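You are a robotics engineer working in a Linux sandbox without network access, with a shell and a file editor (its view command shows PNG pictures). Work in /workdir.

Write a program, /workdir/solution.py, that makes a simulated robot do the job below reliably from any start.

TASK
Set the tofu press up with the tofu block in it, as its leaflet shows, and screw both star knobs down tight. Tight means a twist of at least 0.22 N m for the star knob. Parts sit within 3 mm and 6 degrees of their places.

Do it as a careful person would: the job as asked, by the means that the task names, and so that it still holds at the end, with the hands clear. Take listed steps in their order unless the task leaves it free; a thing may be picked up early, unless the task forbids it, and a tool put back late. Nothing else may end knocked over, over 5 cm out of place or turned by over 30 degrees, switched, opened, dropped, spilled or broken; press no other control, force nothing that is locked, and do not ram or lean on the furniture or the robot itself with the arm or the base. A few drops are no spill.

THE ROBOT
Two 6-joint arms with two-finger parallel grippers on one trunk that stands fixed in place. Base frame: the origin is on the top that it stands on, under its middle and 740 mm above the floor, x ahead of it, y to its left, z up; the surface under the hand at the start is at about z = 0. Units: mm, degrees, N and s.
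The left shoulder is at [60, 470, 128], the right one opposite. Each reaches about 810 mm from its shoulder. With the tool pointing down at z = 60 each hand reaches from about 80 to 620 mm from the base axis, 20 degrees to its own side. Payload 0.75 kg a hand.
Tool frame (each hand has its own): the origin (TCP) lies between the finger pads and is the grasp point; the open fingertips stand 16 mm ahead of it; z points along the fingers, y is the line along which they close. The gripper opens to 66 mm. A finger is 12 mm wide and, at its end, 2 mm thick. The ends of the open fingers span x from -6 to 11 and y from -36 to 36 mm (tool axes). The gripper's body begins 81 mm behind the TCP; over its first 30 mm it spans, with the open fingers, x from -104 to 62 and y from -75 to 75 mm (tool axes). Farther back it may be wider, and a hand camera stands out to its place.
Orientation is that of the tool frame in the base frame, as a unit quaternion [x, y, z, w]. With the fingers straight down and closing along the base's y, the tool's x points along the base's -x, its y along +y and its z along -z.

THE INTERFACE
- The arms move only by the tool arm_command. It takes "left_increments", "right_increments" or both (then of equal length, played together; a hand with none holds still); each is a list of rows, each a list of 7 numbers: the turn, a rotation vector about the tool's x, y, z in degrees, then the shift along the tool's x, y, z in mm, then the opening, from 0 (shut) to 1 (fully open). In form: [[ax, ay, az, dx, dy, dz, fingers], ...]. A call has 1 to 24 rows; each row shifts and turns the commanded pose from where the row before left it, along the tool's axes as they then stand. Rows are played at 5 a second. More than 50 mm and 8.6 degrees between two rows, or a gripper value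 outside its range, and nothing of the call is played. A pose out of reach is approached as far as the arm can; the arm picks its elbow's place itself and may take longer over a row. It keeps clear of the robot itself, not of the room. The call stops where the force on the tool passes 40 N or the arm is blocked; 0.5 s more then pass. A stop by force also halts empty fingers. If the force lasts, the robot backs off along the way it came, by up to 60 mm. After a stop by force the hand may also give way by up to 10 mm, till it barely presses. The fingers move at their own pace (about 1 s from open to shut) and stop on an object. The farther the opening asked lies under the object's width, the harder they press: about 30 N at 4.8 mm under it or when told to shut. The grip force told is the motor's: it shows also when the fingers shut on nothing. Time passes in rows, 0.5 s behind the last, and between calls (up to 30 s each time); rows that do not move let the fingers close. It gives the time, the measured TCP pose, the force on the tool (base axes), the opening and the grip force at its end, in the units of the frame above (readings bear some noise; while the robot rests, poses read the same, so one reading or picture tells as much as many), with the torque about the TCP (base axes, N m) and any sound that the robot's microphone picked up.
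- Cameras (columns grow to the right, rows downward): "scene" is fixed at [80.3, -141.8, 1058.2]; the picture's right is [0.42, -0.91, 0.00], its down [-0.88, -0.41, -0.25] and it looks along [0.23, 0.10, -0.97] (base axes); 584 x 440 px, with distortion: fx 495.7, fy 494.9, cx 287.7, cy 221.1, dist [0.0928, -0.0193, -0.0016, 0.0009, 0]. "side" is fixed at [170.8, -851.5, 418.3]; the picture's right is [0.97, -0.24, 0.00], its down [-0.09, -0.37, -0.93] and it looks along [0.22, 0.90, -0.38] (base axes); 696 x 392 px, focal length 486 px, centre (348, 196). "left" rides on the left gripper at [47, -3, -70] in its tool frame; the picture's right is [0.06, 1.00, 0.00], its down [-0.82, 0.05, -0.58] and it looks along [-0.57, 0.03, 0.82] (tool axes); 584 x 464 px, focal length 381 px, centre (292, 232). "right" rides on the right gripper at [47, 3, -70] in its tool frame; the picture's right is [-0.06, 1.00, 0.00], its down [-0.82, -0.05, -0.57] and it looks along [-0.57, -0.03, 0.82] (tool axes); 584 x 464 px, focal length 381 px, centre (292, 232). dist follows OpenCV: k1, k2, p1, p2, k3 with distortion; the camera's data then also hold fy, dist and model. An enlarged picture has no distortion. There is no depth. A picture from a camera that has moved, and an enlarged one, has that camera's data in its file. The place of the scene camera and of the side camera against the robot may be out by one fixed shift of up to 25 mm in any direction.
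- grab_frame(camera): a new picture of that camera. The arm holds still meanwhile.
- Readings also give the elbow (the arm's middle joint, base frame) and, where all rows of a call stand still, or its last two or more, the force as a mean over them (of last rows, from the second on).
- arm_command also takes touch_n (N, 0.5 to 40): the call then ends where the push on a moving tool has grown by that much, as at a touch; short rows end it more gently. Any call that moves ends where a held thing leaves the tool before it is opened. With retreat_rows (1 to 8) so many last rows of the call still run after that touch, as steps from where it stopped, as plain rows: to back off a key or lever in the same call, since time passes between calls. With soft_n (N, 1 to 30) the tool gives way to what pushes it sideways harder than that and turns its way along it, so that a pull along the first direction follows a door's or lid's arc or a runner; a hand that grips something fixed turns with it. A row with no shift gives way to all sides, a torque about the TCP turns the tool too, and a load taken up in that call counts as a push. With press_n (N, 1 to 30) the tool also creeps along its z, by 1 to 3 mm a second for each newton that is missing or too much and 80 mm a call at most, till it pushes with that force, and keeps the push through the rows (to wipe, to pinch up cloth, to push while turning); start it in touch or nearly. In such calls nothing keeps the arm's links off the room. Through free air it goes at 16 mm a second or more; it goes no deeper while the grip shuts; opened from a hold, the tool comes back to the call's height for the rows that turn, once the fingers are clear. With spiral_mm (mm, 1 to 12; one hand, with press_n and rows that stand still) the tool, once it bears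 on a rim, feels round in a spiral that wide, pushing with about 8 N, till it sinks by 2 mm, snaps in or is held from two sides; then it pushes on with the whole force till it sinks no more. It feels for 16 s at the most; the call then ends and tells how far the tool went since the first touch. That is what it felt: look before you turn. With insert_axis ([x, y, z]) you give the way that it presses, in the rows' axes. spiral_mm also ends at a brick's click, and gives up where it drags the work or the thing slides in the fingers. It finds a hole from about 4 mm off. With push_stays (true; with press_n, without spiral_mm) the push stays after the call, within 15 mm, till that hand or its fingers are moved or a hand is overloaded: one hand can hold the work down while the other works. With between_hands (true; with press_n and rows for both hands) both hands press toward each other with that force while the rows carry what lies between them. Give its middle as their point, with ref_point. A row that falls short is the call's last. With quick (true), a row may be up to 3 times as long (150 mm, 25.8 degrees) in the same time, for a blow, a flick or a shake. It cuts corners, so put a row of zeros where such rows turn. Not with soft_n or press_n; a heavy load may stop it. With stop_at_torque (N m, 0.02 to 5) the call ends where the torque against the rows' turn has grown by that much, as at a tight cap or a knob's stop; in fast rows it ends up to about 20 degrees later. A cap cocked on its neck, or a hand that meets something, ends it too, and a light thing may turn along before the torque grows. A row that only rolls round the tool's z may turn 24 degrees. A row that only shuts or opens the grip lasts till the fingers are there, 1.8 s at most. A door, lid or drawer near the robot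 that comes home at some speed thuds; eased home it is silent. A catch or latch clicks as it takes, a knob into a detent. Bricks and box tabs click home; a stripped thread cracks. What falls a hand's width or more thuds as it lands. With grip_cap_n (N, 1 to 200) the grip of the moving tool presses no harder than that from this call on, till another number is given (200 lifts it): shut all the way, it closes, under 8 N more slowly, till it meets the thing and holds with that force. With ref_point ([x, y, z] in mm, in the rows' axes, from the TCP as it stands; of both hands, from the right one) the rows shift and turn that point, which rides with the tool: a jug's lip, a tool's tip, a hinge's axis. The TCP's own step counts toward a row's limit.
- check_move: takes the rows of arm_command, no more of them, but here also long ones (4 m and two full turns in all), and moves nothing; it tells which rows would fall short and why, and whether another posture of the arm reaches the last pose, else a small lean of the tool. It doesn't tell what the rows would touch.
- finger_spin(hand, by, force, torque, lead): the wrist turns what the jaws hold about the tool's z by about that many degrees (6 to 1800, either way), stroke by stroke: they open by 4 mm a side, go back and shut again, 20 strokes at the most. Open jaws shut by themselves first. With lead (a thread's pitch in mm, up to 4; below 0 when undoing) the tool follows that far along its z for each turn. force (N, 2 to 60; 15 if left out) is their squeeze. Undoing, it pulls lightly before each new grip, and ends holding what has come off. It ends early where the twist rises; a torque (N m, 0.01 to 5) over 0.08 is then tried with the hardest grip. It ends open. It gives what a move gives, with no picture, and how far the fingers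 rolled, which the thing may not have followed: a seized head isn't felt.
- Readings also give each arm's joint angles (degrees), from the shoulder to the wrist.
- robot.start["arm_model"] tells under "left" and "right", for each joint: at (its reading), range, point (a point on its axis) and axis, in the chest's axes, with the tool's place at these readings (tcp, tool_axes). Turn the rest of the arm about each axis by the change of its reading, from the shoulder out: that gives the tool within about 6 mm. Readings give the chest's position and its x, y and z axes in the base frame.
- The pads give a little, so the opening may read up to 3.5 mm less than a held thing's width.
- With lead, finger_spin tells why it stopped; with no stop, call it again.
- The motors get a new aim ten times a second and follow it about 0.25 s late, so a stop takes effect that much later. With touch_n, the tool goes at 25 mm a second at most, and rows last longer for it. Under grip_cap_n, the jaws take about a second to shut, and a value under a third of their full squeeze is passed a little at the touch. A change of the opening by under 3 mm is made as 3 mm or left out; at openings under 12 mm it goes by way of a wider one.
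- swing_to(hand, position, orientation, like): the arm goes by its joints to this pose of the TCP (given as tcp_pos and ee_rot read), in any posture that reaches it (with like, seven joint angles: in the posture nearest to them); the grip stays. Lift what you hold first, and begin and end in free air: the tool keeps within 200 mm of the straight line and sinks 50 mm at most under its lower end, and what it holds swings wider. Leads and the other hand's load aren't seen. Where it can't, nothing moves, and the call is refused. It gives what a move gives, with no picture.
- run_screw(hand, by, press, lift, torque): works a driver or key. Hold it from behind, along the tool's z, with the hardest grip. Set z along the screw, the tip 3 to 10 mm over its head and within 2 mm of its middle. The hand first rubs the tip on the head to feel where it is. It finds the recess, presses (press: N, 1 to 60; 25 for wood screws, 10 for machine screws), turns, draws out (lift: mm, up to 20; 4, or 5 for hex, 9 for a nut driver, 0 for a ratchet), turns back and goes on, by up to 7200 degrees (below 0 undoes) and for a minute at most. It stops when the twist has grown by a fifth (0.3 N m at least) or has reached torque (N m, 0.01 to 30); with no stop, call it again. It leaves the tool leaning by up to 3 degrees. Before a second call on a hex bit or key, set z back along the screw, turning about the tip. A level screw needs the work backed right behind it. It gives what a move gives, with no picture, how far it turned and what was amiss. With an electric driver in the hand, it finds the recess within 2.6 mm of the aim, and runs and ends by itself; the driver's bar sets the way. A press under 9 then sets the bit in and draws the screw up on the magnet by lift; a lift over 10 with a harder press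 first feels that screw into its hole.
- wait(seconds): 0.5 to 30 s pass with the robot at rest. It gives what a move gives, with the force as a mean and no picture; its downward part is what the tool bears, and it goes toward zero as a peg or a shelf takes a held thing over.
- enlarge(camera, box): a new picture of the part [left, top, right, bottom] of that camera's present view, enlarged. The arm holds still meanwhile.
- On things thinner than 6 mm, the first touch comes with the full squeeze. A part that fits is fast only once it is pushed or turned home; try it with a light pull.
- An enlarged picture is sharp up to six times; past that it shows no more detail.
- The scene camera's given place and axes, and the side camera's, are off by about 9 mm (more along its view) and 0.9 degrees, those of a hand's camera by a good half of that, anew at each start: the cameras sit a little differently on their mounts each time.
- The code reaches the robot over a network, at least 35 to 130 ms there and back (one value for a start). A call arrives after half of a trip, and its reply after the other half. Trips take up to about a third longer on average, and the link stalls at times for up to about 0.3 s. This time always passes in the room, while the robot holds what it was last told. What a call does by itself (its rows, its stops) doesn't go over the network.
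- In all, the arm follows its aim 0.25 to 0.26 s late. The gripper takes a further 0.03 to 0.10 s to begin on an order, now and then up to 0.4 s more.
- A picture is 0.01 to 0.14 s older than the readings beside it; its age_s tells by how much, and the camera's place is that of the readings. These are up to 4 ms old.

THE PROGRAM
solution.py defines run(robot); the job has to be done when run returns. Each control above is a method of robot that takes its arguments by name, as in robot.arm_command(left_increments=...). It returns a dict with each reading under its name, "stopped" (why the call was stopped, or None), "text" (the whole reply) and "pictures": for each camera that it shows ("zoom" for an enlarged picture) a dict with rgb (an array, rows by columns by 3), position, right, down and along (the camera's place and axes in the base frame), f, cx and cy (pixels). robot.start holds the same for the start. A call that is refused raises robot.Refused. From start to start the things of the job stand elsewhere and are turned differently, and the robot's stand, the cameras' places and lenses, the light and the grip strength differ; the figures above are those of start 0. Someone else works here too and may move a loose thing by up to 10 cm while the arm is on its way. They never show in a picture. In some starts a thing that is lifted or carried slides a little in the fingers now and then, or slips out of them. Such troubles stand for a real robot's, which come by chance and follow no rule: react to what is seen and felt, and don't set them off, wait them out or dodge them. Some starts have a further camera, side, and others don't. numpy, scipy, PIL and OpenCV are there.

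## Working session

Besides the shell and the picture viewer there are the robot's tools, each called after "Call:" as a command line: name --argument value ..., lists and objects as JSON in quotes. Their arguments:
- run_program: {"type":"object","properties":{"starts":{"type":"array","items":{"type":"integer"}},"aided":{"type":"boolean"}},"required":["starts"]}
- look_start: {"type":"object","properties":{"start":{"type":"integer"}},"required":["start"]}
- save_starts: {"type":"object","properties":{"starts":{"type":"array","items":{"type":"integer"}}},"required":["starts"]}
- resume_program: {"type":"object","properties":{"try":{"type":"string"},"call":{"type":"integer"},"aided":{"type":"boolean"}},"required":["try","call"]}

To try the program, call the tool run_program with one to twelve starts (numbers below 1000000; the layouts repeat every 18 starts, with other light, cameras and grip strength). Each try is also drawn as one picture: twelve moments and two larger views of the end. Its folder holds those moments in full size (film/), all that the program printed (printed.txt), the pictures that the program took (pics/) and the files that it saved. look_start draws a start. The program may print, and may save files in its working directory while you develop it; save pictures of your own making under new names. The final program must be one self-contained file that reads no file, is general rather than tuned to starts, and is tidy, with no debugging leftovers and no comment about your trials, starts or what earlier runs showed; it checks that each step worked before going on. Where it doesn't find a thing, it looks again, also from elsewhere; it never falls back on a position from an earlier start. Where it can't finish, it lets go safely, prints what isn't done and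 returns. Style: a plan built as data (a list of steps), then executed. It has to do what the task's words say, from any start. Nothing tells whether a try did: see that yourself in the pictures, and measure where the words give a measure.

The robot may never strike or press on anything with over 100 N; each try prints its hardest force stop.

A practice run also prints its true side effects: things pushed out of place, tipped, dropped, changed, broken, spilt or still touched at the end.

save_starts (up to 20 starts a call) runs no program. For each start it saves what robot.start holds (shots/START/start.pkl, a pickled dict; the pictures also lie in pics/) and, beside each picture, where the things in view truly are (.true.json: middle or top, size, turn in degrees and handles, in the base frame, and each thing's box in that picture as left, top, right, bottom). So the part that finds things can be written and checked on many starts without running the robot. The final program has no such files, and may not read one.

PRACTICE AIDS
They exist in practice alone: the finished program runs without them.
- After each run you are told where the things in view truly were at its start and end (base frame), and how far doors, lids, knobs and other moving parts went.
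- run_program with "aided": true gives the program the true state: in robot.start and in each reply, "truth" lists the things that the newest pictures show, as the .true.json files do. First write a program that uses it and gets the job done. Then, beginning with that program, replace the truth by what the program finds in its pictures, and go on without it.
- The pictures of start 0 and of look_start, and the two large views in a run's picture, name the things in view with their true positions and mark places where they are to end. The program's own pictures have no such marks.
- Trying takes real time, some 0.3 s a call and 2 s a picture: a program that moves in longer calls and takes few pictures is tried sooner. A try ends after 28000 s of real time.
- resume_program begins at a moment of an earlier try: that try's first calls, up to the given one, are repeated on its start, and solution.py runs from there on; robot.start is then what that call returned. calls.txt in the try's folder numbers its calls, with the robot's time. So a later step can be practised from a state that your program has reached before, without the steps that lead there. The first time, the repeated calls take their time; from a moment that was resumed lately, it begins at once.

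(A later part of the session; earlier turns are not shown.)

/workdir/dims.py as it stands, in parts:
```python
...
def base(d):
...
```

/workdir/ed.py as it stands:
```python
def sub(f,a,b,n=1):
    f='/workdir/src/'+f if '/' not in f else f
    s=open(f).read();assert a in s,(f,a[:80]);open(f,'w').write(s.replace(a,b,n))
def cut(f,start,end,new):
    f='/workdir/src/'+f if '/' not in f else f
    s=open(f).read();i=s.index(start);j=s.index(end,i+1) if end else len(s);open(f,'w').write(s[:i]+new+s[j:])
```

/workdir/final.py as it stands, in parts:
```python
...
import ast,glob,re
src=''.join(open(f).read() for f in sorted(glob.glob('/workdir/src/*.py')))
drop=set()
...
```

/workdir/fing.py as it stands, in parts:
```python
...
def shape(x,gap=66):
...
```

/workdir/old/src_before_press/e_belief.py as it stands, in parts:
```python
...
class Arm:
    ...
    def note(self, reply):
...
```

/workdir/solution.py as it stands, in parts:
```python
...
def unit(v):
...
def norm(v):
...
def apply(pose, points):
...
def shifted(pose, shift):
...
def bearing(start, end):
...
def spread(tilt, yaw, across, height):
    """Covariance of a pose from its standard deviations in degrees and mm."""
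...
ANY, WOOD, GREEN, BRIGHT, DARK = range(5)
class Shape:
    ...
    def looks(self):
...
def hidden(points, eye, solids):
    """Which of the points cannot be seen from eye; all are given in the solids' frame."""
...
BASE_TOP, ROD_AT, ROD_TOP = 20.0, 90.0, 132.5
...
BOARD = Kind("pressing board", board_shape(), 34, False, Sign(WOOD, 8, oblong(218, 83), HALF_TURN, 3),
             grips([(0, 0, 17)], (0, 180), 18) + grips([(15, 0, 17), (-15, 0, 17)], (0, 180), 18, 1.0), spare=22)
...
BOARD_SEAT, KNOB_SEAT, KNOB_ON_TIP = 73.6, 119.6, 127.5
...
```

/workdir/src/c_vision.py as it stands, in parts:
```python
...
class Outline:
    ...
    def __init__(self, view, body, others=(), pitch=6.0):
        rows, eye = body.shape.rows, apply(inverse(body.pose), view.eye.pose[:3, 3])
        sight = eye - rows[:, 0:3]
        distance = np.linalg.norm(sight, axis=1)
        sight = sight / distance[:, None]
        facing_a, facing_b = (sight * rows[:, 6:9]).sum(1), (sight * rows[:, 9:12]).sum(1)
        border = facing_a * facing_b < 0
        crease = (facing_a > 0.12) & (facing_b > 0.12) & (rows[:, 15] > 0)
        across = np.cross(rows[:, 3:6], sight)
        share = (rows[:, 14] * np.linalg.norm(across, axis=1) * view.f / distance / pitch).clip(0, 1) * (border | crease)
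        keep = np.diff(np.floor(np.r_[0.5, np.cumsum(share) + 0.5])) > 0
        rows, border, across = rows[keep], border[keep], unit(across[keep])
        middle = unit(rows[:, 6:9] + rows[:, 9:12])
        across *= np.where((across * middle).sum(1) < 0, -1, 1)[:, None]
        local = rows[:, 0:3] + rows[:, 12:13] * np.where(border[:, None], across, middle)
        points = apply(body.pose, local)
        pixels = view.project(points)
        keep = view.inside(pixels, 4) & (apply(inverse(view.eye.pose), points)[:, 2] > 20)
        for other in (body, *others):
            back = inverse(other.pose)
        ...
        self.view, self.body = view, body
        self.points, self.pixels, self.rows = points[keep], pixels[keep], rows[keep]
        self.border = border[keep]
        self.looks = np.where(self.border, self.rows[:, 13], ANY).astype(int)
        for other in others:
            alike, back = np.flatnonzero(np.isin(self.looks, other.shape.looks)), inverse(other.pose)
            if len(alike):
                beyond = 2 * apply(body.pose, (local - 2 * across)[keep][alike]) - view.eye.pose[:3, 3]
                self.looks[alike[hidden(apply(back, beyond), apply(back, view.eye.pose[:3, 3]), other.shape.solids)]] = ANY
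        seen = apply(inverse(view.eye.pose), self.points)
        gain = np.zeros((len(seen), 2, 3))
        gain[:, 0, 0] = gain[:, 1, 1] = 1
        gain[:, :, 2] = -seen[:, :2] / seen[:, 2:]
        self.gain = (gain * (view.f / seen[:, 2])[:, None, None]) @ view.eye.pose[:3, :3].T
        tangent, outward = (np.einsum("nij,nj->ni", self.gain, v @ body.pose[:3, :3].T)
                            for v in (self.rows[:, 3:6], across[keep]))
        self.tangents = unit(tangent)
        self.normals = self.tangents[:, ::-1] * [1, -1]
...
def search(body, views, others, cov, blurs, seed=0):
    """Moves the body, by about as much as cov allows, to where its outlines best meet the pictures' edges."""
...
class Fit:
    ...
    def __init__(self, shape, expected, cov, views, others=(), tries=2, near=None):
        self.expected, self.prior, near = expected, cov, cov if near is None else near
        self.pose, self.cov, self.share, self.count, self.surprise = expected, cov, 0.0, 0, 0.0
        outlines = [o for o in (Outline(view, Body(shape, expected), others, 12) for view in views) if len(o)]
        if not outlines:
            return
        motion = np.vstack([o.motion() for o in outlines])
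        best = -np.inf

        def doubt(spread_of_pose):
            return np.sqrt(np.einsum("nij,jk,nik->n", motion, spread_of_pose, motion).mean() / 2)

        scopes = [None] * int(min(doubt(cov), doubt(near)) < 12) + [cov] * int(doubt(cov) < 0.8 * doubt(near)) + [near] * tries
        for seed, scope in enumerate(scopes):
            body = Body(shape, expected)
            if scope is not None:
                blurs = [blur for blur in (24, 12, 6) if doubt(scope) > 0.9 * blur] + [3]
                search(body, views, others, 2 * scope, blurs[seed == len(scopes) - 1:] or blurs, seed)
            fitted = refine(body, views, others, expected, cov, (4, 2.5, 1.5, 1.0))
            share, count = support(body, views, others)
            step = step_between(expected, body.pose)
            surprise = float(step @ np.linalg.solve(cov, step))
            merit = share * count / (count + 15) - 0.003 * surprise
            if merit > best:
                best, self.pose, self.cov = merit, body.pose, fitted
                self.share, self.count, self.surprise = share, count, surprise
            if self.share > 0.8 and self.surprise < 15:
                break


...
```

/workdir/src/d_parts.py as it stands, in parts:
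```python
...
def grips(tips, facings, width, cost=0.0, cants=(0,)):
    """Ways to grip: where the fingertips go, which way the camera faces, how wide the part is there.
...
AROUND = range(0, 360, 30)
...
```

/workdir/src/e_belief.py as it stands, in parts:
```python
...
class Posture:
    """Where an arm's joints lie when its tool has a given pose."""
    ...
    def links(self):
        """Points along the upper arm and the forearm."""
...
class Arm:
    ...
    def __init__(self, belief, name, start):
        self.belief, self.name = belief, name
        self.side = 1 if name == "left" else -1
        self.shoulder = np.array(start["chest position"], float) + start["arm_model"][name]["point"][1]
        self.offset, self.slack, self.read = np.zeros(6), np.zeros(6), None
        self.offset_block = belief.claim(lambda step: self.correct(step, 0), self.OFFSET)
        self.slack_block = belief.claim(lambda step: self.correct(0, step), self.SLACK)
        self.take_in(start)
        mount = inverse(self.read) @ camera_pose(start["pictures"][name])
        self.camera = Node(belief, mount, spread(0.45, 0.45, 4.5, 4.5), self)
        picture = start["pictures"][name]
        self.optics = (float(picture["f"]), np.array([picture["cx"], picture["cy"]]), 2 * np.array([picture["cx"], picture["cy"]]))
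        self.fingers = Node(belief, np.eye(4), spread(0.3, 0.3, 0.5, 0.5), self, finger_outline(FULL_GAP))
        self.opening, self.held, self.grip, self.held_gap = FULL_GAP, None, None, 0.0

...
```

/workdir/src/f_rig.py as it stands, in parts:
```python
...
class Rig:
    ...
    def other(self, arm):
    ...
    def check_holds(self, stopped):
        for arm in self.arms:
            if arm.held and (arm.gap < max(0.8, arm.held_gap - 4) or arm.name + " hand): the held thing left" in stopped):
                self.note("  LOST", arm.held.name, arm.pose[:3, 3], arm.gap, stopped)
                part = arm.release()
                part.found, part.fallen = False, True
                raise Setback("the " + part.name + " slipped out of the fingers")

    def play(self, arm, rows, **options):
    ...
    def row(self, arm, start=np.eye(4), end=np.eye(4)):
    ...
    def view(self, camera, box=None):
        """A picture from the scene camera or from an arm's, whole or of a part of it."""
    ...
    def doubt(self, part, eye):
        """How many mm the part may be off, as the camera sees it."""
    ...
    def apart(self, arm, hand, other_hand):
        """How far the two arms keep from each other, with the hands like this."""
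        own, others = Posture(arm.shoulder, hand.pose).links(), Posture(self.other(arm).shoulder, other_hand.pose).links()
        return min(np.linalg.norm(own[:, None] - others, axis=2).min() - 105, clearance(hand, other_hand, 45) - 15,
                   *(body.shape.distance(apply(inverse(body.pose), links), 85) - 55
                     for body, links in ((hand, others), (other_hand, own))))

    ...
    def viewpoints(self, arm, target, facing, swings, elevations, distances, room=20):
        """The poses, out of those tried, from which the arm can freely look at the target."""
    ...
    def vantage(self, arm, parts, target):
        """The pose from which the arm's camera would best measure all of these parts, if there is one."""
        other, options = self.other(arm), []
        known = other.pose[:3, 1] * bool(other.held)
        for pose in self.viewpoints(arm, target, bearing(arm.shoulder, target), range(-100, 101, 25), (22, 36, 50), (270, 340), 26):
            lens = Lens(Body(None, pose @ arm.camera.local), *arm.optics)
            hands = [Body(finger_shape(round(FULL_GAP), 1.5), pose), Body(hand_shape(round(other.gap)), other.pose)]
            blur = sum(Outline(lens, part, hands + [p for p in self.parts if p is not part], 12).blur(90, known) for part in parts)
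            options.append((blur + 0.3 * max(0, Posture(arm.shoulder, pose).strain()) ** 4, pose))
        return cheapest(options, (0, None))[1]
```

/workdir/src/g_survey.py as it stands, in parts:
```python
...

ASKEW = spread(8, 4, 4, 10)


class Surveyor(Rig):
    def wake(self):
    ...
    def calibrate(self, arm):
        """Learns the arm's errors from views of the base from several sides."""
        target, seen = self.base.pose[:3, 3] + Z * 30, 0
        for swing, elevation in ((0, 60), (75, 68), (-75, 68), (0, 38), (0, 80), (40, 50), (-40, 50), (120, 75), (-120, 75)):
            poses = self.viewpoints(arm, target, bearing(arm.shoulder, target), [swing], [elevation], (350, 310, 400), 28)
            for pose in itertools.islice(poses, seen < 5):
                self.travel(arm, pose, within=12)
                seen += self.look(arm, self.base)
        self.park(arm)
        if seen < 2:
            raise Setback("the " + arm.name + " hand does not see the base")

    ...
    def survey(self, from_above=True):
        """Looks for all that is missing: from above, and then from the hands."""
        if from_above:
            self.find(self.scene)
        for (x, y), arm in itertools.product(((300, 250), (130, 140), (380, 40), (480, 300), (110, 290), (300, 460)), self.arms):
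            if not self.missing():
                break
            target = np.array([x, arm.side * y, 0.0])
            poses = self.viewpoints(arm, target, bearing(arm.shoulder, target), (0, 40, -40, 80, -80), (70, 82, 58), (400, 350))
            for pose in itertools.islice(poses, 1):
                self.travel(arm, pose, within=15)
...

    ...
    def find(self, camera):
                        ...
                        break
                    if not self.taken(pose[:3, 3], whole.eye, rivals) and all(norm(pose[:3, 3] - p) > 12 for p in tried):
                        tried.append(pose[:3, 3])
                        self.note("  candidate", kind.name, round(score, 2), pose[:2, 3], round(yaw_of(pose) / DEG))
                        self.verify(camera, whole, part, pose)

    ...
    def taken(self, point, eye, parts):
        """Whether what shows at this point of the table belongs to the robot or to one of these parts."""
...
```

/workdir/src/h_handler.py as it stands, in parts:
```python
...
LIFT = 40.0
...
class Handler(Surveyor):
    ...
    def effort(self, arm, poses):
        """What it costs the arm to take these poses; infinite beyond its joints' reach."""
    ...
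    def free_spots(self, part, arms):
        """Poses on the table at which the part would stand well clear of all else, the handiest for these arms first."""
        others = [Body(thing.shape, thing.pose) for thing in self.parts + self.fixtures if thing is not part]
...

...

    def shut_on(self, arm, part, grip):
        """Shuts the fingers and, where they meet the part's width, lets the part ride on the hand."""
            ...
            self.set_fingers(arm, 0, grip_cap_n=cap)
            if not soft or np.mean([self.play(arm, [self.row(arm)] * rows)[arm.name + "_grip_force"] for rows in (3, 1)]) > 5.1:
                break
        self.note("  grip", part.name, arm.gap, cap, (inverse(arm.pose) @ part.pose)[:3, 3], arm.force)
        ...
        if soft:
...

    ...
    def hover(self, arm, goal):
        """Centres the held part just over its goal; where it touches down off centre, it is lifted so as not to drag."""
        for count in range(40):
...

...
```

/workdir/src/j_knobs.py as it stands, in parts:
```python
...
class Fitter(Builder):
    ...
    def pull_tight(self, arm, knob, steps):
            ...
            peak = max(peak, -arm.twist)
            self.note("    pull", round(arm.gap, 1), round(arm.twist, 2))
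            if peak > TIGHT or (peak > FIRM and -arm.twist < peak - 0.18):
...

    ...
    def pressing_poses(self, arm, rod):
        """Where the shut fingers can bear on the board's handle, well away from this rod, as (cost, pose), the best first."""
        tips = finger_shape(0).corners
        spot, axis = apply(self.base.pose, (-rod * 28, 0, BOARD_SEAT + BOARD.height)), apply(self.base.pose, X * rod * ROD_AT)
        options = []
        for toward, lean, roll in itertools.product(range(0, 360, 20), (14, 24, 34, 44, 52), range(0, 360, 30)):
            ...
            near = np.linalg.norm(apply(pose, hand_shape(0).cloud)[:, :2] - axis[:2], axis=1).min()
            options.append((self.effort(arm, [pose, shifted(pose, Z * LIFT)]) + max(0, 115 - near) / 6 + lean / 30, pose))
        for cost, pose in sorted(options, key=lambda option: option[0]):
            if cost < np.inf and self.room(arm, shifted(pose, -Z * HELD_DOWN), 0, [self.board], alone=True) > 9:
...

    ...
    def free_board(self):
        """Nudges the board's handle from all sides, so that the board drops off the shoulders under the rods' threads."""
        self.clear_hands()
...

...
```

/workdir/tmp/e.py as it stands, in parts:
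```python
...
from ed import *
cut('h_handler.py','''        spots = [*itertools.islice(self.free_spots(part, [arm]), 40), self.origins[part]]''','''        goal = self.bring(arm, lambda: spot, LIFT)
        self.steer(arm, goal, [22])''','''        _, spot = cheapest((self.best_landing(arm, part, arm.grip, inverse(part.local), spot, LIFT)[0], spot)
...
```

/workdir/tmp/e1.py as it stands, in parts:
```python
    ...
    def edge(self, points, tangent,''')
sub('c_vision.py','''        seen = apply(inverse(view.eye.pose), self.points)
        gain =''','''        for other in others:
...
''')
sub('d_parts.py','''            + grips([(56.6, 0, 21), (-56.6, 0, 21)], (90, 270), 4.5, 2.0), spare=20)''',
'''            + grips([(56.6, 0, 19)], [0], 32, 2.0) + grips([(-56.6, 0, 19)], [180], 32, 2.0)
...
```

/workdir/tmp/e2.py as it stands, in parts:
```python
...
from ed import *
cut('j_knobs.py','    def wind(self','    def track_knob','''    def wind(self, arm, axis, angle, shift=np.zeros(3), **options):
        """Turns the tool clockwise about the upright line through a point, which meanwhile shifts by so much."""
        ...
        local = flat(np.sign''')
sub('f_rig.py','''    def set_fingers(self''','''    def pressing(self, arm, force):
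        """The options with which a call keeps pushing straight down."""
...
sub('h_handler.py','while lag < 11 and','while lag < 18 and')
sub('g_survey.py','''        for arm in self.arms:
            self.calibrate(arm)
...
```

```bash
cd /workdir && cp solution.py tmp/before.py && python3 - <<'E'
from ed import *
import glob,re,io,tokenize
sub('c_vision.py','''                self.looks[alike[hidden(apply(back, beyond), apply(back, view.eye.pose[:3, 3]), other.shape.solids)]] = ANY
''','''                backed = hidden(apply(back, beyond), apply(back, view.eye.pose[:3, 3]), other.shape.solids)
                self.looks[alike[backed]] = ANY
''')
sub('c_vision.py','''        scopes = [None] * int(min(doubt(cov), doubt(near)) < 12) + [cov] * int(doubt(cov) < 0.8 * doubt(near)) + [near] * tries
''','''        scopes = ([None] * int(min(doubt(cov), doubt(near)) < 12) + [cov] * int(doubt(cov) < 0.8 * doubt(near))
                  + [near] * tries)
''')
sub('c_vision.py','''        share = (rows[:, 14] * np.linalg.norm(across, axis=1) * view.f / distance / pitch).clip(0, 1) * (border | crease)
''','''        share = (rows[:, 14] * np.linalg.norm(across, axis=1) * view.f / distance / pitch).clip(0, 1)
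        share *= border | crease
''')
sub('e_belief.py','''        self.optics = (float(picture["f"]), np.array([picture["cx"], picture["cy"]]), 2 * np.array([picture["cx"], picture["cy"]]))
''','''        centre = np.array([picture["cx"], picture["cy"]])
        self.optics = (float(picture["f"]), centre, 2 * centre)
''')
sub('f_rig.py','''            if arm.held and (arm.gap < max(0.8, arm.held_gap - 4) or arm.name + " hand): the held thing left" in stopped):
''','''            told = arm.name + " hand): the held thing left" in stopped
            if arm.held and (told or arm.gap < max(0.8, arm.held_gap - 4)):
''')
sub('f_rig.py','''        own, others = Posture(arm.shoulder, hand.pose).links(), Posture(self.other(arm).shoulder, other_hand.pose).links()
''','''        own = Posture(arm.shoulder, hand.pose).links()
        others = Posture(self.other(arm).shoulder, other_hand.pose).links()
''')
sub('f_rig.py','''        for pose in self.viewpoints(arm, target, bearing(arm.shoulder, target), range(-100, 101, 25), (22, 36, 50), (270, 340), 26):
''','''        facing = bearing(arm.shoulder, target)
        for pose in self.viewpoints(arm, target, facing, range(-100, 101, 25), (22, 36, 50), (270, 340), 26):
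''')
sub('g_survey.py','''ASKEW = spread(8, 4, 4, 10)
''','''ASKEW = spread(8, 4, 4, 10)
SIDES = ((0, 60), (75, 68), (-75, 68), (0, 38), (0, 80), (40, 50), (-40, 50), (120, 75), (-120, 75))  # swing, elevation
SEARCH_SPOTS = ((300, 250), (130, 140), (380, 40), (480, 300), (110, 290), (300, 460))  # these cover half of the table
''')
sub('g_survey.py','''in ((0, 60), (75, 68), (-75, 68), (0, 38), (0, 80), (40, 50), (-40, 50), (120, 75), (-120, 75)):''','in SIDES:')
sub('g_survey.py','''itertools.product(((300, 250), (130, 140), (380, 40), (480, 300), (110, 290), (300, 460)), self.arms)''','itertools.product(SEARCH_SPOTS, self.arms)')
sub('g_survey.py','''                    if not self.taken(pose[:3, 3], whole.eye, rivals) and all(norm(pose[:3, 3] - p) > 12 for p in tried):
                        tried.append(pose[:3, 3])
''','''                    point = pose[:3, 3]
                    if not self.taken(point, whole.eye, rivals) and all(norm(point - p) > 12 for p in tried):
                        tried.append(point)
''')
sub('h_handler.py','''"""Poses on the table at which the part would stand well clear of all else, the handiest for these arms first."""''','''"""Poses on the table that keep the part well clear of all else, the handiest for these arms first."""''')
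sub('h_handler.py','''"""Centres the held part just over its goal; where it touches down off centre, it is lifted so as not to drag."""''','''"""Centres the held part just over its goal; where it touches down off centre, it is lifted, not dragged."""''')
sub('j_knobs.py','''"""Where the shut fingers can bear on the board's handle, well away from this rod, as (cost, pose), the best first."""''','''"""Where the shut fingers can bear on the board's handle, away from this rod, as (cost, pose), best first."""''')
sub('j_knobs.py','''"""Nudges the board's handle from all sides, so that the board drops off the shoulders under the rods' threads."""''','''"""Nudges the board's handle from all sides, so that it drops off the shoulders under the rods' threads."""''')
sub('j_knobs.py','''        spot, axis = apply(self.base.pose, (-rod * 28, 0, BOARD_SEAT + BOARD.height)), apply(self.base.pose, X * rod * ROD_AT)
''','''        spot = apply(self.base.pose, (-rod * 28, 0, BOARD_SEAT + BOARD.height))
        axis = apply(self.base.pose, X * rod * ROD_AT)
''')
sub('j_knobs.py','''            options.append((self.effort(arm, [pose, shifted(pose, Z * LIFT)]) + max(0, 115 - near) / 6 + lean / 30, pose))
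''','''            effort = self.effort(arm, [pose, shifted(pose, Z * LIFT)])
            options.append((effort + max(0, 115 - near) / 6 + lean / 30, pose))
''')
sub('h_handler.py','''            if not soft or np.mean([self.play(arm, [self.row(arm)] * rows)[arm.name + "_grip_force"] for rows in (3, 1)]) > 5.1:
''','''            if not soft or self.squeeze(arm) > 5.1:
''')
sub('h_handler.py','''    def shut_on(self, arm, part, grip):''','''    def squeeze(self, arm):
        """The grip force once the fingers have come to rest, as the mean of two readings."""
        return np.mean([self.play(arm, [self.row(arm)] * rows)[arm.name + "_grip_force"] for rows in (3, 1)])

    def shut_on(self, arm, part, grip):''')
for f in sorted(glob.glob('src/*.py')):
    L=open(f).read().split('\n');out=[]
    for l in L:
        if len(l)<=120 or 'self.note(' in l: out.append(l);continue
        stack=[];c=[];ind=len(l)-len(l.lstrip());q=False
        for i,ch in enumerate(l):
            if ch=='"': q=not q
            if q: continue
            if ch in'([{': stack.append(i+1)
            elif ch in')]}':
                if stack: stack.pop()
            elif ch==' ' and i>ind:
                kw=l[i+1:].startswith('for ')
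                if (kw or l[i-1]==',') and (stack or l.rstrip().endswith(')') and l.count(')')>l.count('(')):
                    col=stack[-1] if stack else ind
                    if i<=120 and col+len(l)-i-1<=120 and not(l[i-1]==',' and re.search(r'for \w+,$',l[:i])): c.append((len(stack),not kw,-i,col))
        if not c: print('MANUAL',f,l);out.append(l);continue
        _,_,i,col=min(c);i=-i;out+=[l[:i],' '*col+l[i+1:]];print(l[:i]);print(out[-1])
    open(f,'w').write('\n'.join(out))
E
python3 final.py; awk 'length>120' solution.py
```

```text
            material = cv2.remap(self.view.mask(look), spots[0], None, cv2.INTER_LINEAR,
                                 borderMode=cv2.BORDER_REPLICATE)
        shape.line((0, side * 210, 0), (134, side * 210, 265), unit(front + side * Y * 0.1),
                   unit(side * Y * 0.1 - front), 0,
SLEEVE = Kind("spacer sleeve", ring_shape(20, 24), 24, True, HOLE._replace(level=24), grips([(0, 0, 7)], AROUND, 20),
              18)
                   abs(self.twist) / (80 * DEG), abs(self.pitch - 69 * DEG) / (52 * DEG),
                   abs(self.bearing) / (135 * DEG))
        return np.vstack([self.shoulder + along * (self.elbow - self.shoulder),
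                          self.elbow + along * (self.wrist - self.elbow)])
        self.fixtures += [Body(column_shape((216, 14), (166, 115), (140, 140)), flat(*arm.shoulder[:2]))
                          for arm in self.arms]
            least = min(least,
                        WALL_BEHIND_LEAFLET - apply(inverse(self.leaflet.pose) @ pose, hand.shape.cloud)[:, 0].max())
            pose = self.within_reach(arm, frame(np.column_stack([np.cross(across, along), across, along]),
                                                arm.shoulder + point))
            corners = [start, *(self.within_reach(arm, shifted(p, Z * (height - p[2, 3])))
                                for p in (start, goal) if height), goal]
            blur = sum(Outline(lens, part, hands + [p for p in self.parts if p is not part], 12).blur(90, known)
                       for part in parts)
            poses = self.viewpoints(arm, target, bearing(arm.shoulder, target), [swing], [elevation], (350, 310, 400),
                                    28)
            poses = self.viewpoints(arm, target, bearing(arm.shoulder, target), (0, 40, -40, 80, -80), (70, 82, 58),
                                    (400, 350))
            cost += sum(max(0.0, 3 - norm(step_between(tool, poses[0])[:3]) / (10 * DEG))
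                        for miss, tool in self.misses if miss is part)
            if enough([self.observe(part, view, least, self.play_in_grip(arm, slide + 4))
                       for view, least in zip(views, shares)]):
            _, hold, part = cheapest((hold.cost, hold, part) for part in parts
                                     for hold in [self.best_hold(part, seat, rise)])
        return itertools.chain([self.base.pose @ flat(0, 0, np.pi / 2, BOARD_SEAT)] * on_tofu,
                               super().relay_spots(part))
            poses = self.viewpoints(arm, target, bearing(arm.shoulder, target), swings, (62, 48, 75),
                                    (distance, distance + 60))
            free = [posture.strain() < 0.97 and self.room(arm, posture.tool, 54, [knob], alone=True) > 8
                    for posture in postures]
2199 lines
```

```bash
cd /workdir && python3 - <<'E'
from ed import *
sub('d_parts.py','''unit(side * Y * 0.1 - front), 0,
                   BRIGHT, spacing=6)''','''unit(side * Y * 0.1 - front), 0, BRIGHT, spacing=6)''')
sub('d_parts.py','''HOLE._replace(level=24), grips([(0, 0, 7)], AROUND, 20),
              18)''','''HOLE._replace(level=24),
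              grips([(0, 0, 7)], AROUND, 20), 18)''')
sub('g_survey.py','''[swing], [elevation], (350, 310, 400),
                                    28)''','''[swing], [elevation],
                                    (350, 310, 400), 28)''')
E
python3 final.py; python3 - <<'E'
import ast,difflib
a,b=(ast.unparse(ast.parse(open(f).read())).split('\n') for f in('/workdir/tmp/before.py','/workdir/solution.py'))
for l in difflib.unified_diff(a,b,n=0,lineterm=''):
    if l[:1]=='+': print(l[:170])
E
python3 mk.py 077_start142 13
```

```text
2198 lines
+++ 
+        share = (rows[:, 14] * np.linalg.norm(across, axis=1) * view.f / distance / pitch).clip(0, 1)
+        share *= border | crease
+                backed = hidden(apply(back, beyond), apply(back, view.eye.pose[:3, 3]), other.shape.solids)
+                self.looks[alike[backed]] = ANY
+        centre = np.array([picture['cx'], picture['cy']])
+        self.optics = (float(picture['f']), centre, 2 * centre)
+            told = arm.name + ' hand): the held thing left' in stopped
+            if arm.held and (told or arm.gap < max(0.8, arm.held_gap - 4)):
+        own = Posture(arm.shoulder, hand.pose).links()
+        others = Posture(self.other(arm).shoulder, other_hand.pose).links()
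+        facing = bearing(arm.shoulder, target)
+        for pose in self.viewpoints(arm, target, facing, range(-100, 101, 25), (22, 36, 50), (270, 340), 26):
+SIDES = ((0, 60), (75, 68), (-75, 68), (0, 38), (0, 80), (40, 50), (-40, 50), (120, 75), (-120, 75))
+SEARCH_SPOTS = ((300, 250), (130, 140), (380, 40), (480, 300), (110, 290), (300, 460))
+        for swing, elevation in SIDES:
+        for (x, y), arm in itertools.product(SEARCH_SPOTS, self.arms):
+                    point = pose[:3, 3]
+                    if not self.taken(point, whole.eye, rivals) and all((norm(point - p) > 12 for p in tried)):
+                        tried.append(point)
+        """Poses on the table that keep the part well clear of all else, the handiest for these arms first."""
+    def squeeze(self, arm):
+        """The grip force once the fingers have come to rest, as the mean of two readings."""
+        return np.mean([self.play(arm, [self.row(arm)] * rows)[arm.name + '_grip_force'] for rows in (3, 1)])
+
+            if not soft or self.squeeze(arm) > 5.1:
+        """Centres the held part just over its goal; where it touches down off centre, it is lifted, not dragged."""
+        """Where the shut fingers can bear on the board's handle, away from this rod, as (cost, pose), best first."""
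+        spot = apply(self.base.pose, (-rod * 28, 0, BOARD_SEAT + BOARD.height))
+        axis = apply(self.base.pose, X * rod * ROD_AT)
+            effort = self.effort(arm, [pose, shifted(pose, Z * LIFT)])
+            options.append((effort + max(0, 115 - near) / 6 + lean / 30, pose))
+        """Nudges the board's handle from all sides, so that it drops off the shoulders under the rods' threads."""
resume try 077_start142 call 931
```

Call:
resume_program --try "077_start142" --call 931 --aided true

```text
start 142: the program ran to its end; ended at 1463 s after 161 calls; force stops 0; side effects: none; picture: runs/078_start142/film.png
truly, at the start (base frame, mm): press base middle [241.0, 85.0, 66.0], turned -2.0 degrees; drip pan middle [327.0, 327.0, 11.0], turned -110.0 degrees; draining grid middle [42.0, 269.0, 19.0], turned -89.0 degrees; tofu block middle [225.0, 505.0, 25.0], turned -95.0 degrees; pressing board middle [322.0, -228.0, 17.0], turned -92.0 degrees; steel collar middle [84.0, -66.0, 4.0], turned 81.0 degrees; spacer sleeve middle [219.0, -196.0, 12.0], turned 67.0 degrees; steel collar middle [483.0, -280.0, 4.0], turned 70.0 degrees; spacer sleeve middle [313.0, -37.0, 12.0], turned 122.0 degrees; star knob middle [172.0, -141.0, 11.0], turned -152.0 degrees; star knob middle [28.0, -267.0, 11.0], turned 97.0 degrees; tofu press leaflet middle [520.0, 42.0, 133.0], turned -89.0 degrees
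truly, at the end (base frame, mm): press base middle [241.0, 86.0, 66.0], turned -1.0 degrees; drip pan middle [241.0, 87.0, 31.0], turned -1.0 degrees; draining grid middle [242.0, 86.0, 43.0], turned -2.0 degrees; tofu block middle [241.0, 87.0, 53.0], turned 179.0 degrees; pressing board middle [241.0, 86.0, 91.0], turned -1.0 degrees; steel collar middle [330.0, 84.0, 92.0], turned -129.0 degrees; spacer sleeve middle [151.0, 88.0, 108.0], turned 45.0 degrees; steel collar middle [150.0, 89.0, 92.0], turned 110.0 degrees; spacer sleeve middle [330.0, 84.0, 108.0], turned 131.0 degrees; star knob middle [331.0, 84.0, 130.0], turned -130.0 degrees; star knob middle [151.0, 88.0, 130.0], turned 41.0 degrees; tofu dish middle [225.0, 505.0, 5.0], turned -95.0 degrees; juice glass middle [297.0, -740.0, 43.0], turned -90.0 degrees; salt pot middle [207.0, -740.0, 21.0], turned -90.0 degrees; oil cruet middle [317.0, -840.0, 46.0], turned -90.0 degrees; pepper shaker middle [137.0, -840.0, 31.0], turned -90.0 degrees
truly, parts that move: light switch rocker turns from -7 (shut) to 7 (open) degrees: 7 at the start, 7 to 7 on the way, 7 at the end
```

```bash
cd /workdir; ./kt 078_start142 260 | sed 's/stopped in row.*measured one//; s/(35.. /(/g; s/after \[[^]]*\] \[[^]]*\]//; s/ open.*//; s/^\(press \[[^]]*\]\).*\(boa[0-9]*\).*/\1 \2/' | cut -c1-170; cp -r src old/src_078; python3 final.py && cp solution.py old/solution_079.py && head -24 solution.py && tail -42 solution.py
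```

```text
# == 13 screw the first knob tight call 932 cpu 1
press [0.93 0.22] boa74
press [0.8 0.07] boa74
press [0.92 0.07] boa74
press [2.25 1.3] boa72
press [3.2 2.14] boa71
# stroke left 144.0 lean -0.0
  T143 F -0.02  o0.0 z120.8 [240.44 82.86] -0.8 boa68 kno120 kno121
  (-0.08)(-0.28)(-0.28)(-0.26)(-0.31)(-0.29)(-0.34)(-0.47)T79 True -0.47  o1.2 z120.4 [240.38 82.76] -0.8 boa69 kno120 kno121
(-0.28)(-0.59)tight True 118.66 boa74 kno120 kno121
# == 14 screw the second knob tight call 1002 cpu 8
press [-0.51 -0.45] boa74
press [-0.5 -0.61] boa74
press [-0.41 -0.76] boa74
press [-0.43 -0.9] boa74
press [-0.48 -1.02] boa74
press [-0.06 -0.69] boa73
press [0.26 -0.5] boa73
press [1.37 0.54] boa72
press [2.55 1.71] boa71
press [3.36 2.38] boa70
press [4.09 2.9] boa69
# stroke left 180.0 lean 6.0
  T179 F -0.09  o3.1 z120.9 [240.52 83.67] -1.1 boa66 kno120 kno121
  T179 F -0.11  o3.7 z119.7 [240.05 84.78] -1.2 boa66 kno120 kno120
  (-0.04)(-0.23)(-0.26)(-0.3)(-0.28)(-0.3)(-0.52)T78 True -0.52  o1.5 z119.1 [240.05 85.14] -1.2 boa68 kno120 kno120
(-0.27)(-0.63)tight True 118.54 boa74 kno120 kno120
# == 15 take the hands away call 1089 cpu 17
2198 lines
"""Sets up the tofu press with the tofu block in it and screws both star knobs tight.

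Shapes of the parts are matched to the edges in the pictures, and one Kalman filter learns from these matches where
the parts are and how far the arms and the cameras stand off their readings. The job itself is PLAN, at the end of
the file: each step checks its own result and is done again, after a fresh look round, where it did not work.

Lengths are in mm, forces in N and angles in radians unless they are multiplied by DEG. A pose is a 4 x 4 matrix.
"""
import contextlib
import functools
import itertools
from collections import Counter, namedtuple

import cv2
import numpy as np
from scipy.spatial import ConvexHull
from scipy.spatial.transform import Rotation

X, Y, Z = np.eye(3)
DEG = np.pi / 180


# ---------------------------------------------------------------- geometry

        return plan[at:], trouble

    def give_up(self):
        """Sets down what the hands hold and takes them away; failing that, opens them just over what lies below."""
        try:
            self.clear_hands()
        except Exception:
            for arm in self.arms:
                if arm.held:
                    self.follow(arm, [shifted(arm.pose, -Z * arm.pose[2, 3])], stride=5, touch_n=6)
                self.leave(arm, FULL_GAP)


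PLAN = [
    Step(Job.get_ready, "find the parts"),
    Step(Job.lay, "put the drip pan into the frame", PAN, 0, 20),
    Step(Job.lay, "put the draining grid into the pan", GRID, 0, 23.6),
    Step(Job.lay, "put the tofu on the grid", TOFU, 0, 31.6),
    Step(Job.thread, "put the pressing board on the rods", BOARD, 0, BOARD_SEAT),
    Step(Job.thread, "put a steel collar on the first rod", COLLAR, 1, 87.6),
    Step(Job.thread, "put a steel collar on the second rod", COLLAR, -1, 87.6),
    Step(Job.thread, "put a spacer sleeve on the first rod", SLEEVE, 1, 95.6),
    Step(Job.thread, "put a spacer sleeve on the second rod", SLEEVE, -1, 95.6),
    Step(Job.thread, "put a star knob on the first rod", KNOB, 1, KNOB_ON_TIP),
    Step(Job.run_down, "run the first knob down to its sleeve", KNOB, 1, KNOB_SEAT),
    Step(Job.thread, "put a star knob on the second rod", KNOB, -1, KNOB_ON_TIP),
    Step(Job.run_down, "run the second knob down to its sleeve", KNOB, -1, KNOB_SEAT),
    Step(Job.tighten, "screw the first knob tight", KNOB, 1, KNOB_SEAT),
    Step(Job.tighten, "screw the second knob tight", KNOB, -1, KNOB_SEAT),
    Step(Job.stand_back, "take the hands away"),
]


def run(robot):
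    job = Job(robot)
    undone, trouble = job.carry_out(PLAN)
    if undone:
        print(f"Stopped: {trouble}. Not done: " + "; ".join(step.words for step in undone) + ".")
            job.give_up()
    else:
        print("The press is set up with the tofu in it, and both star knobs are tight.")
```

```bash
cd /workdir; ls; wc -l solution.py; diff solution.py old/solution_079.py && echo same; python3 -c "import ast;ast.parse(open('solution.py').read())"
```

```text
build.py
cal.py
cal2.py
cal3.py
devlib.py
dims.py
dims2.py
drift.py
ed.py
ev.py
exp
final.py
fing.py
fit1.py
kl
kt
lg
mk.py
mont.py
mv
old
pics
plan_test.py
replay1.py
runs
shots
smoke.py
solution.py
src
start0
t1.py
t2.py
t3.py
t4.py
t5.py
t6.py
tmp
tools_list.py
tools_mont.py
tools_reach.py
2197 solution.py
same
```

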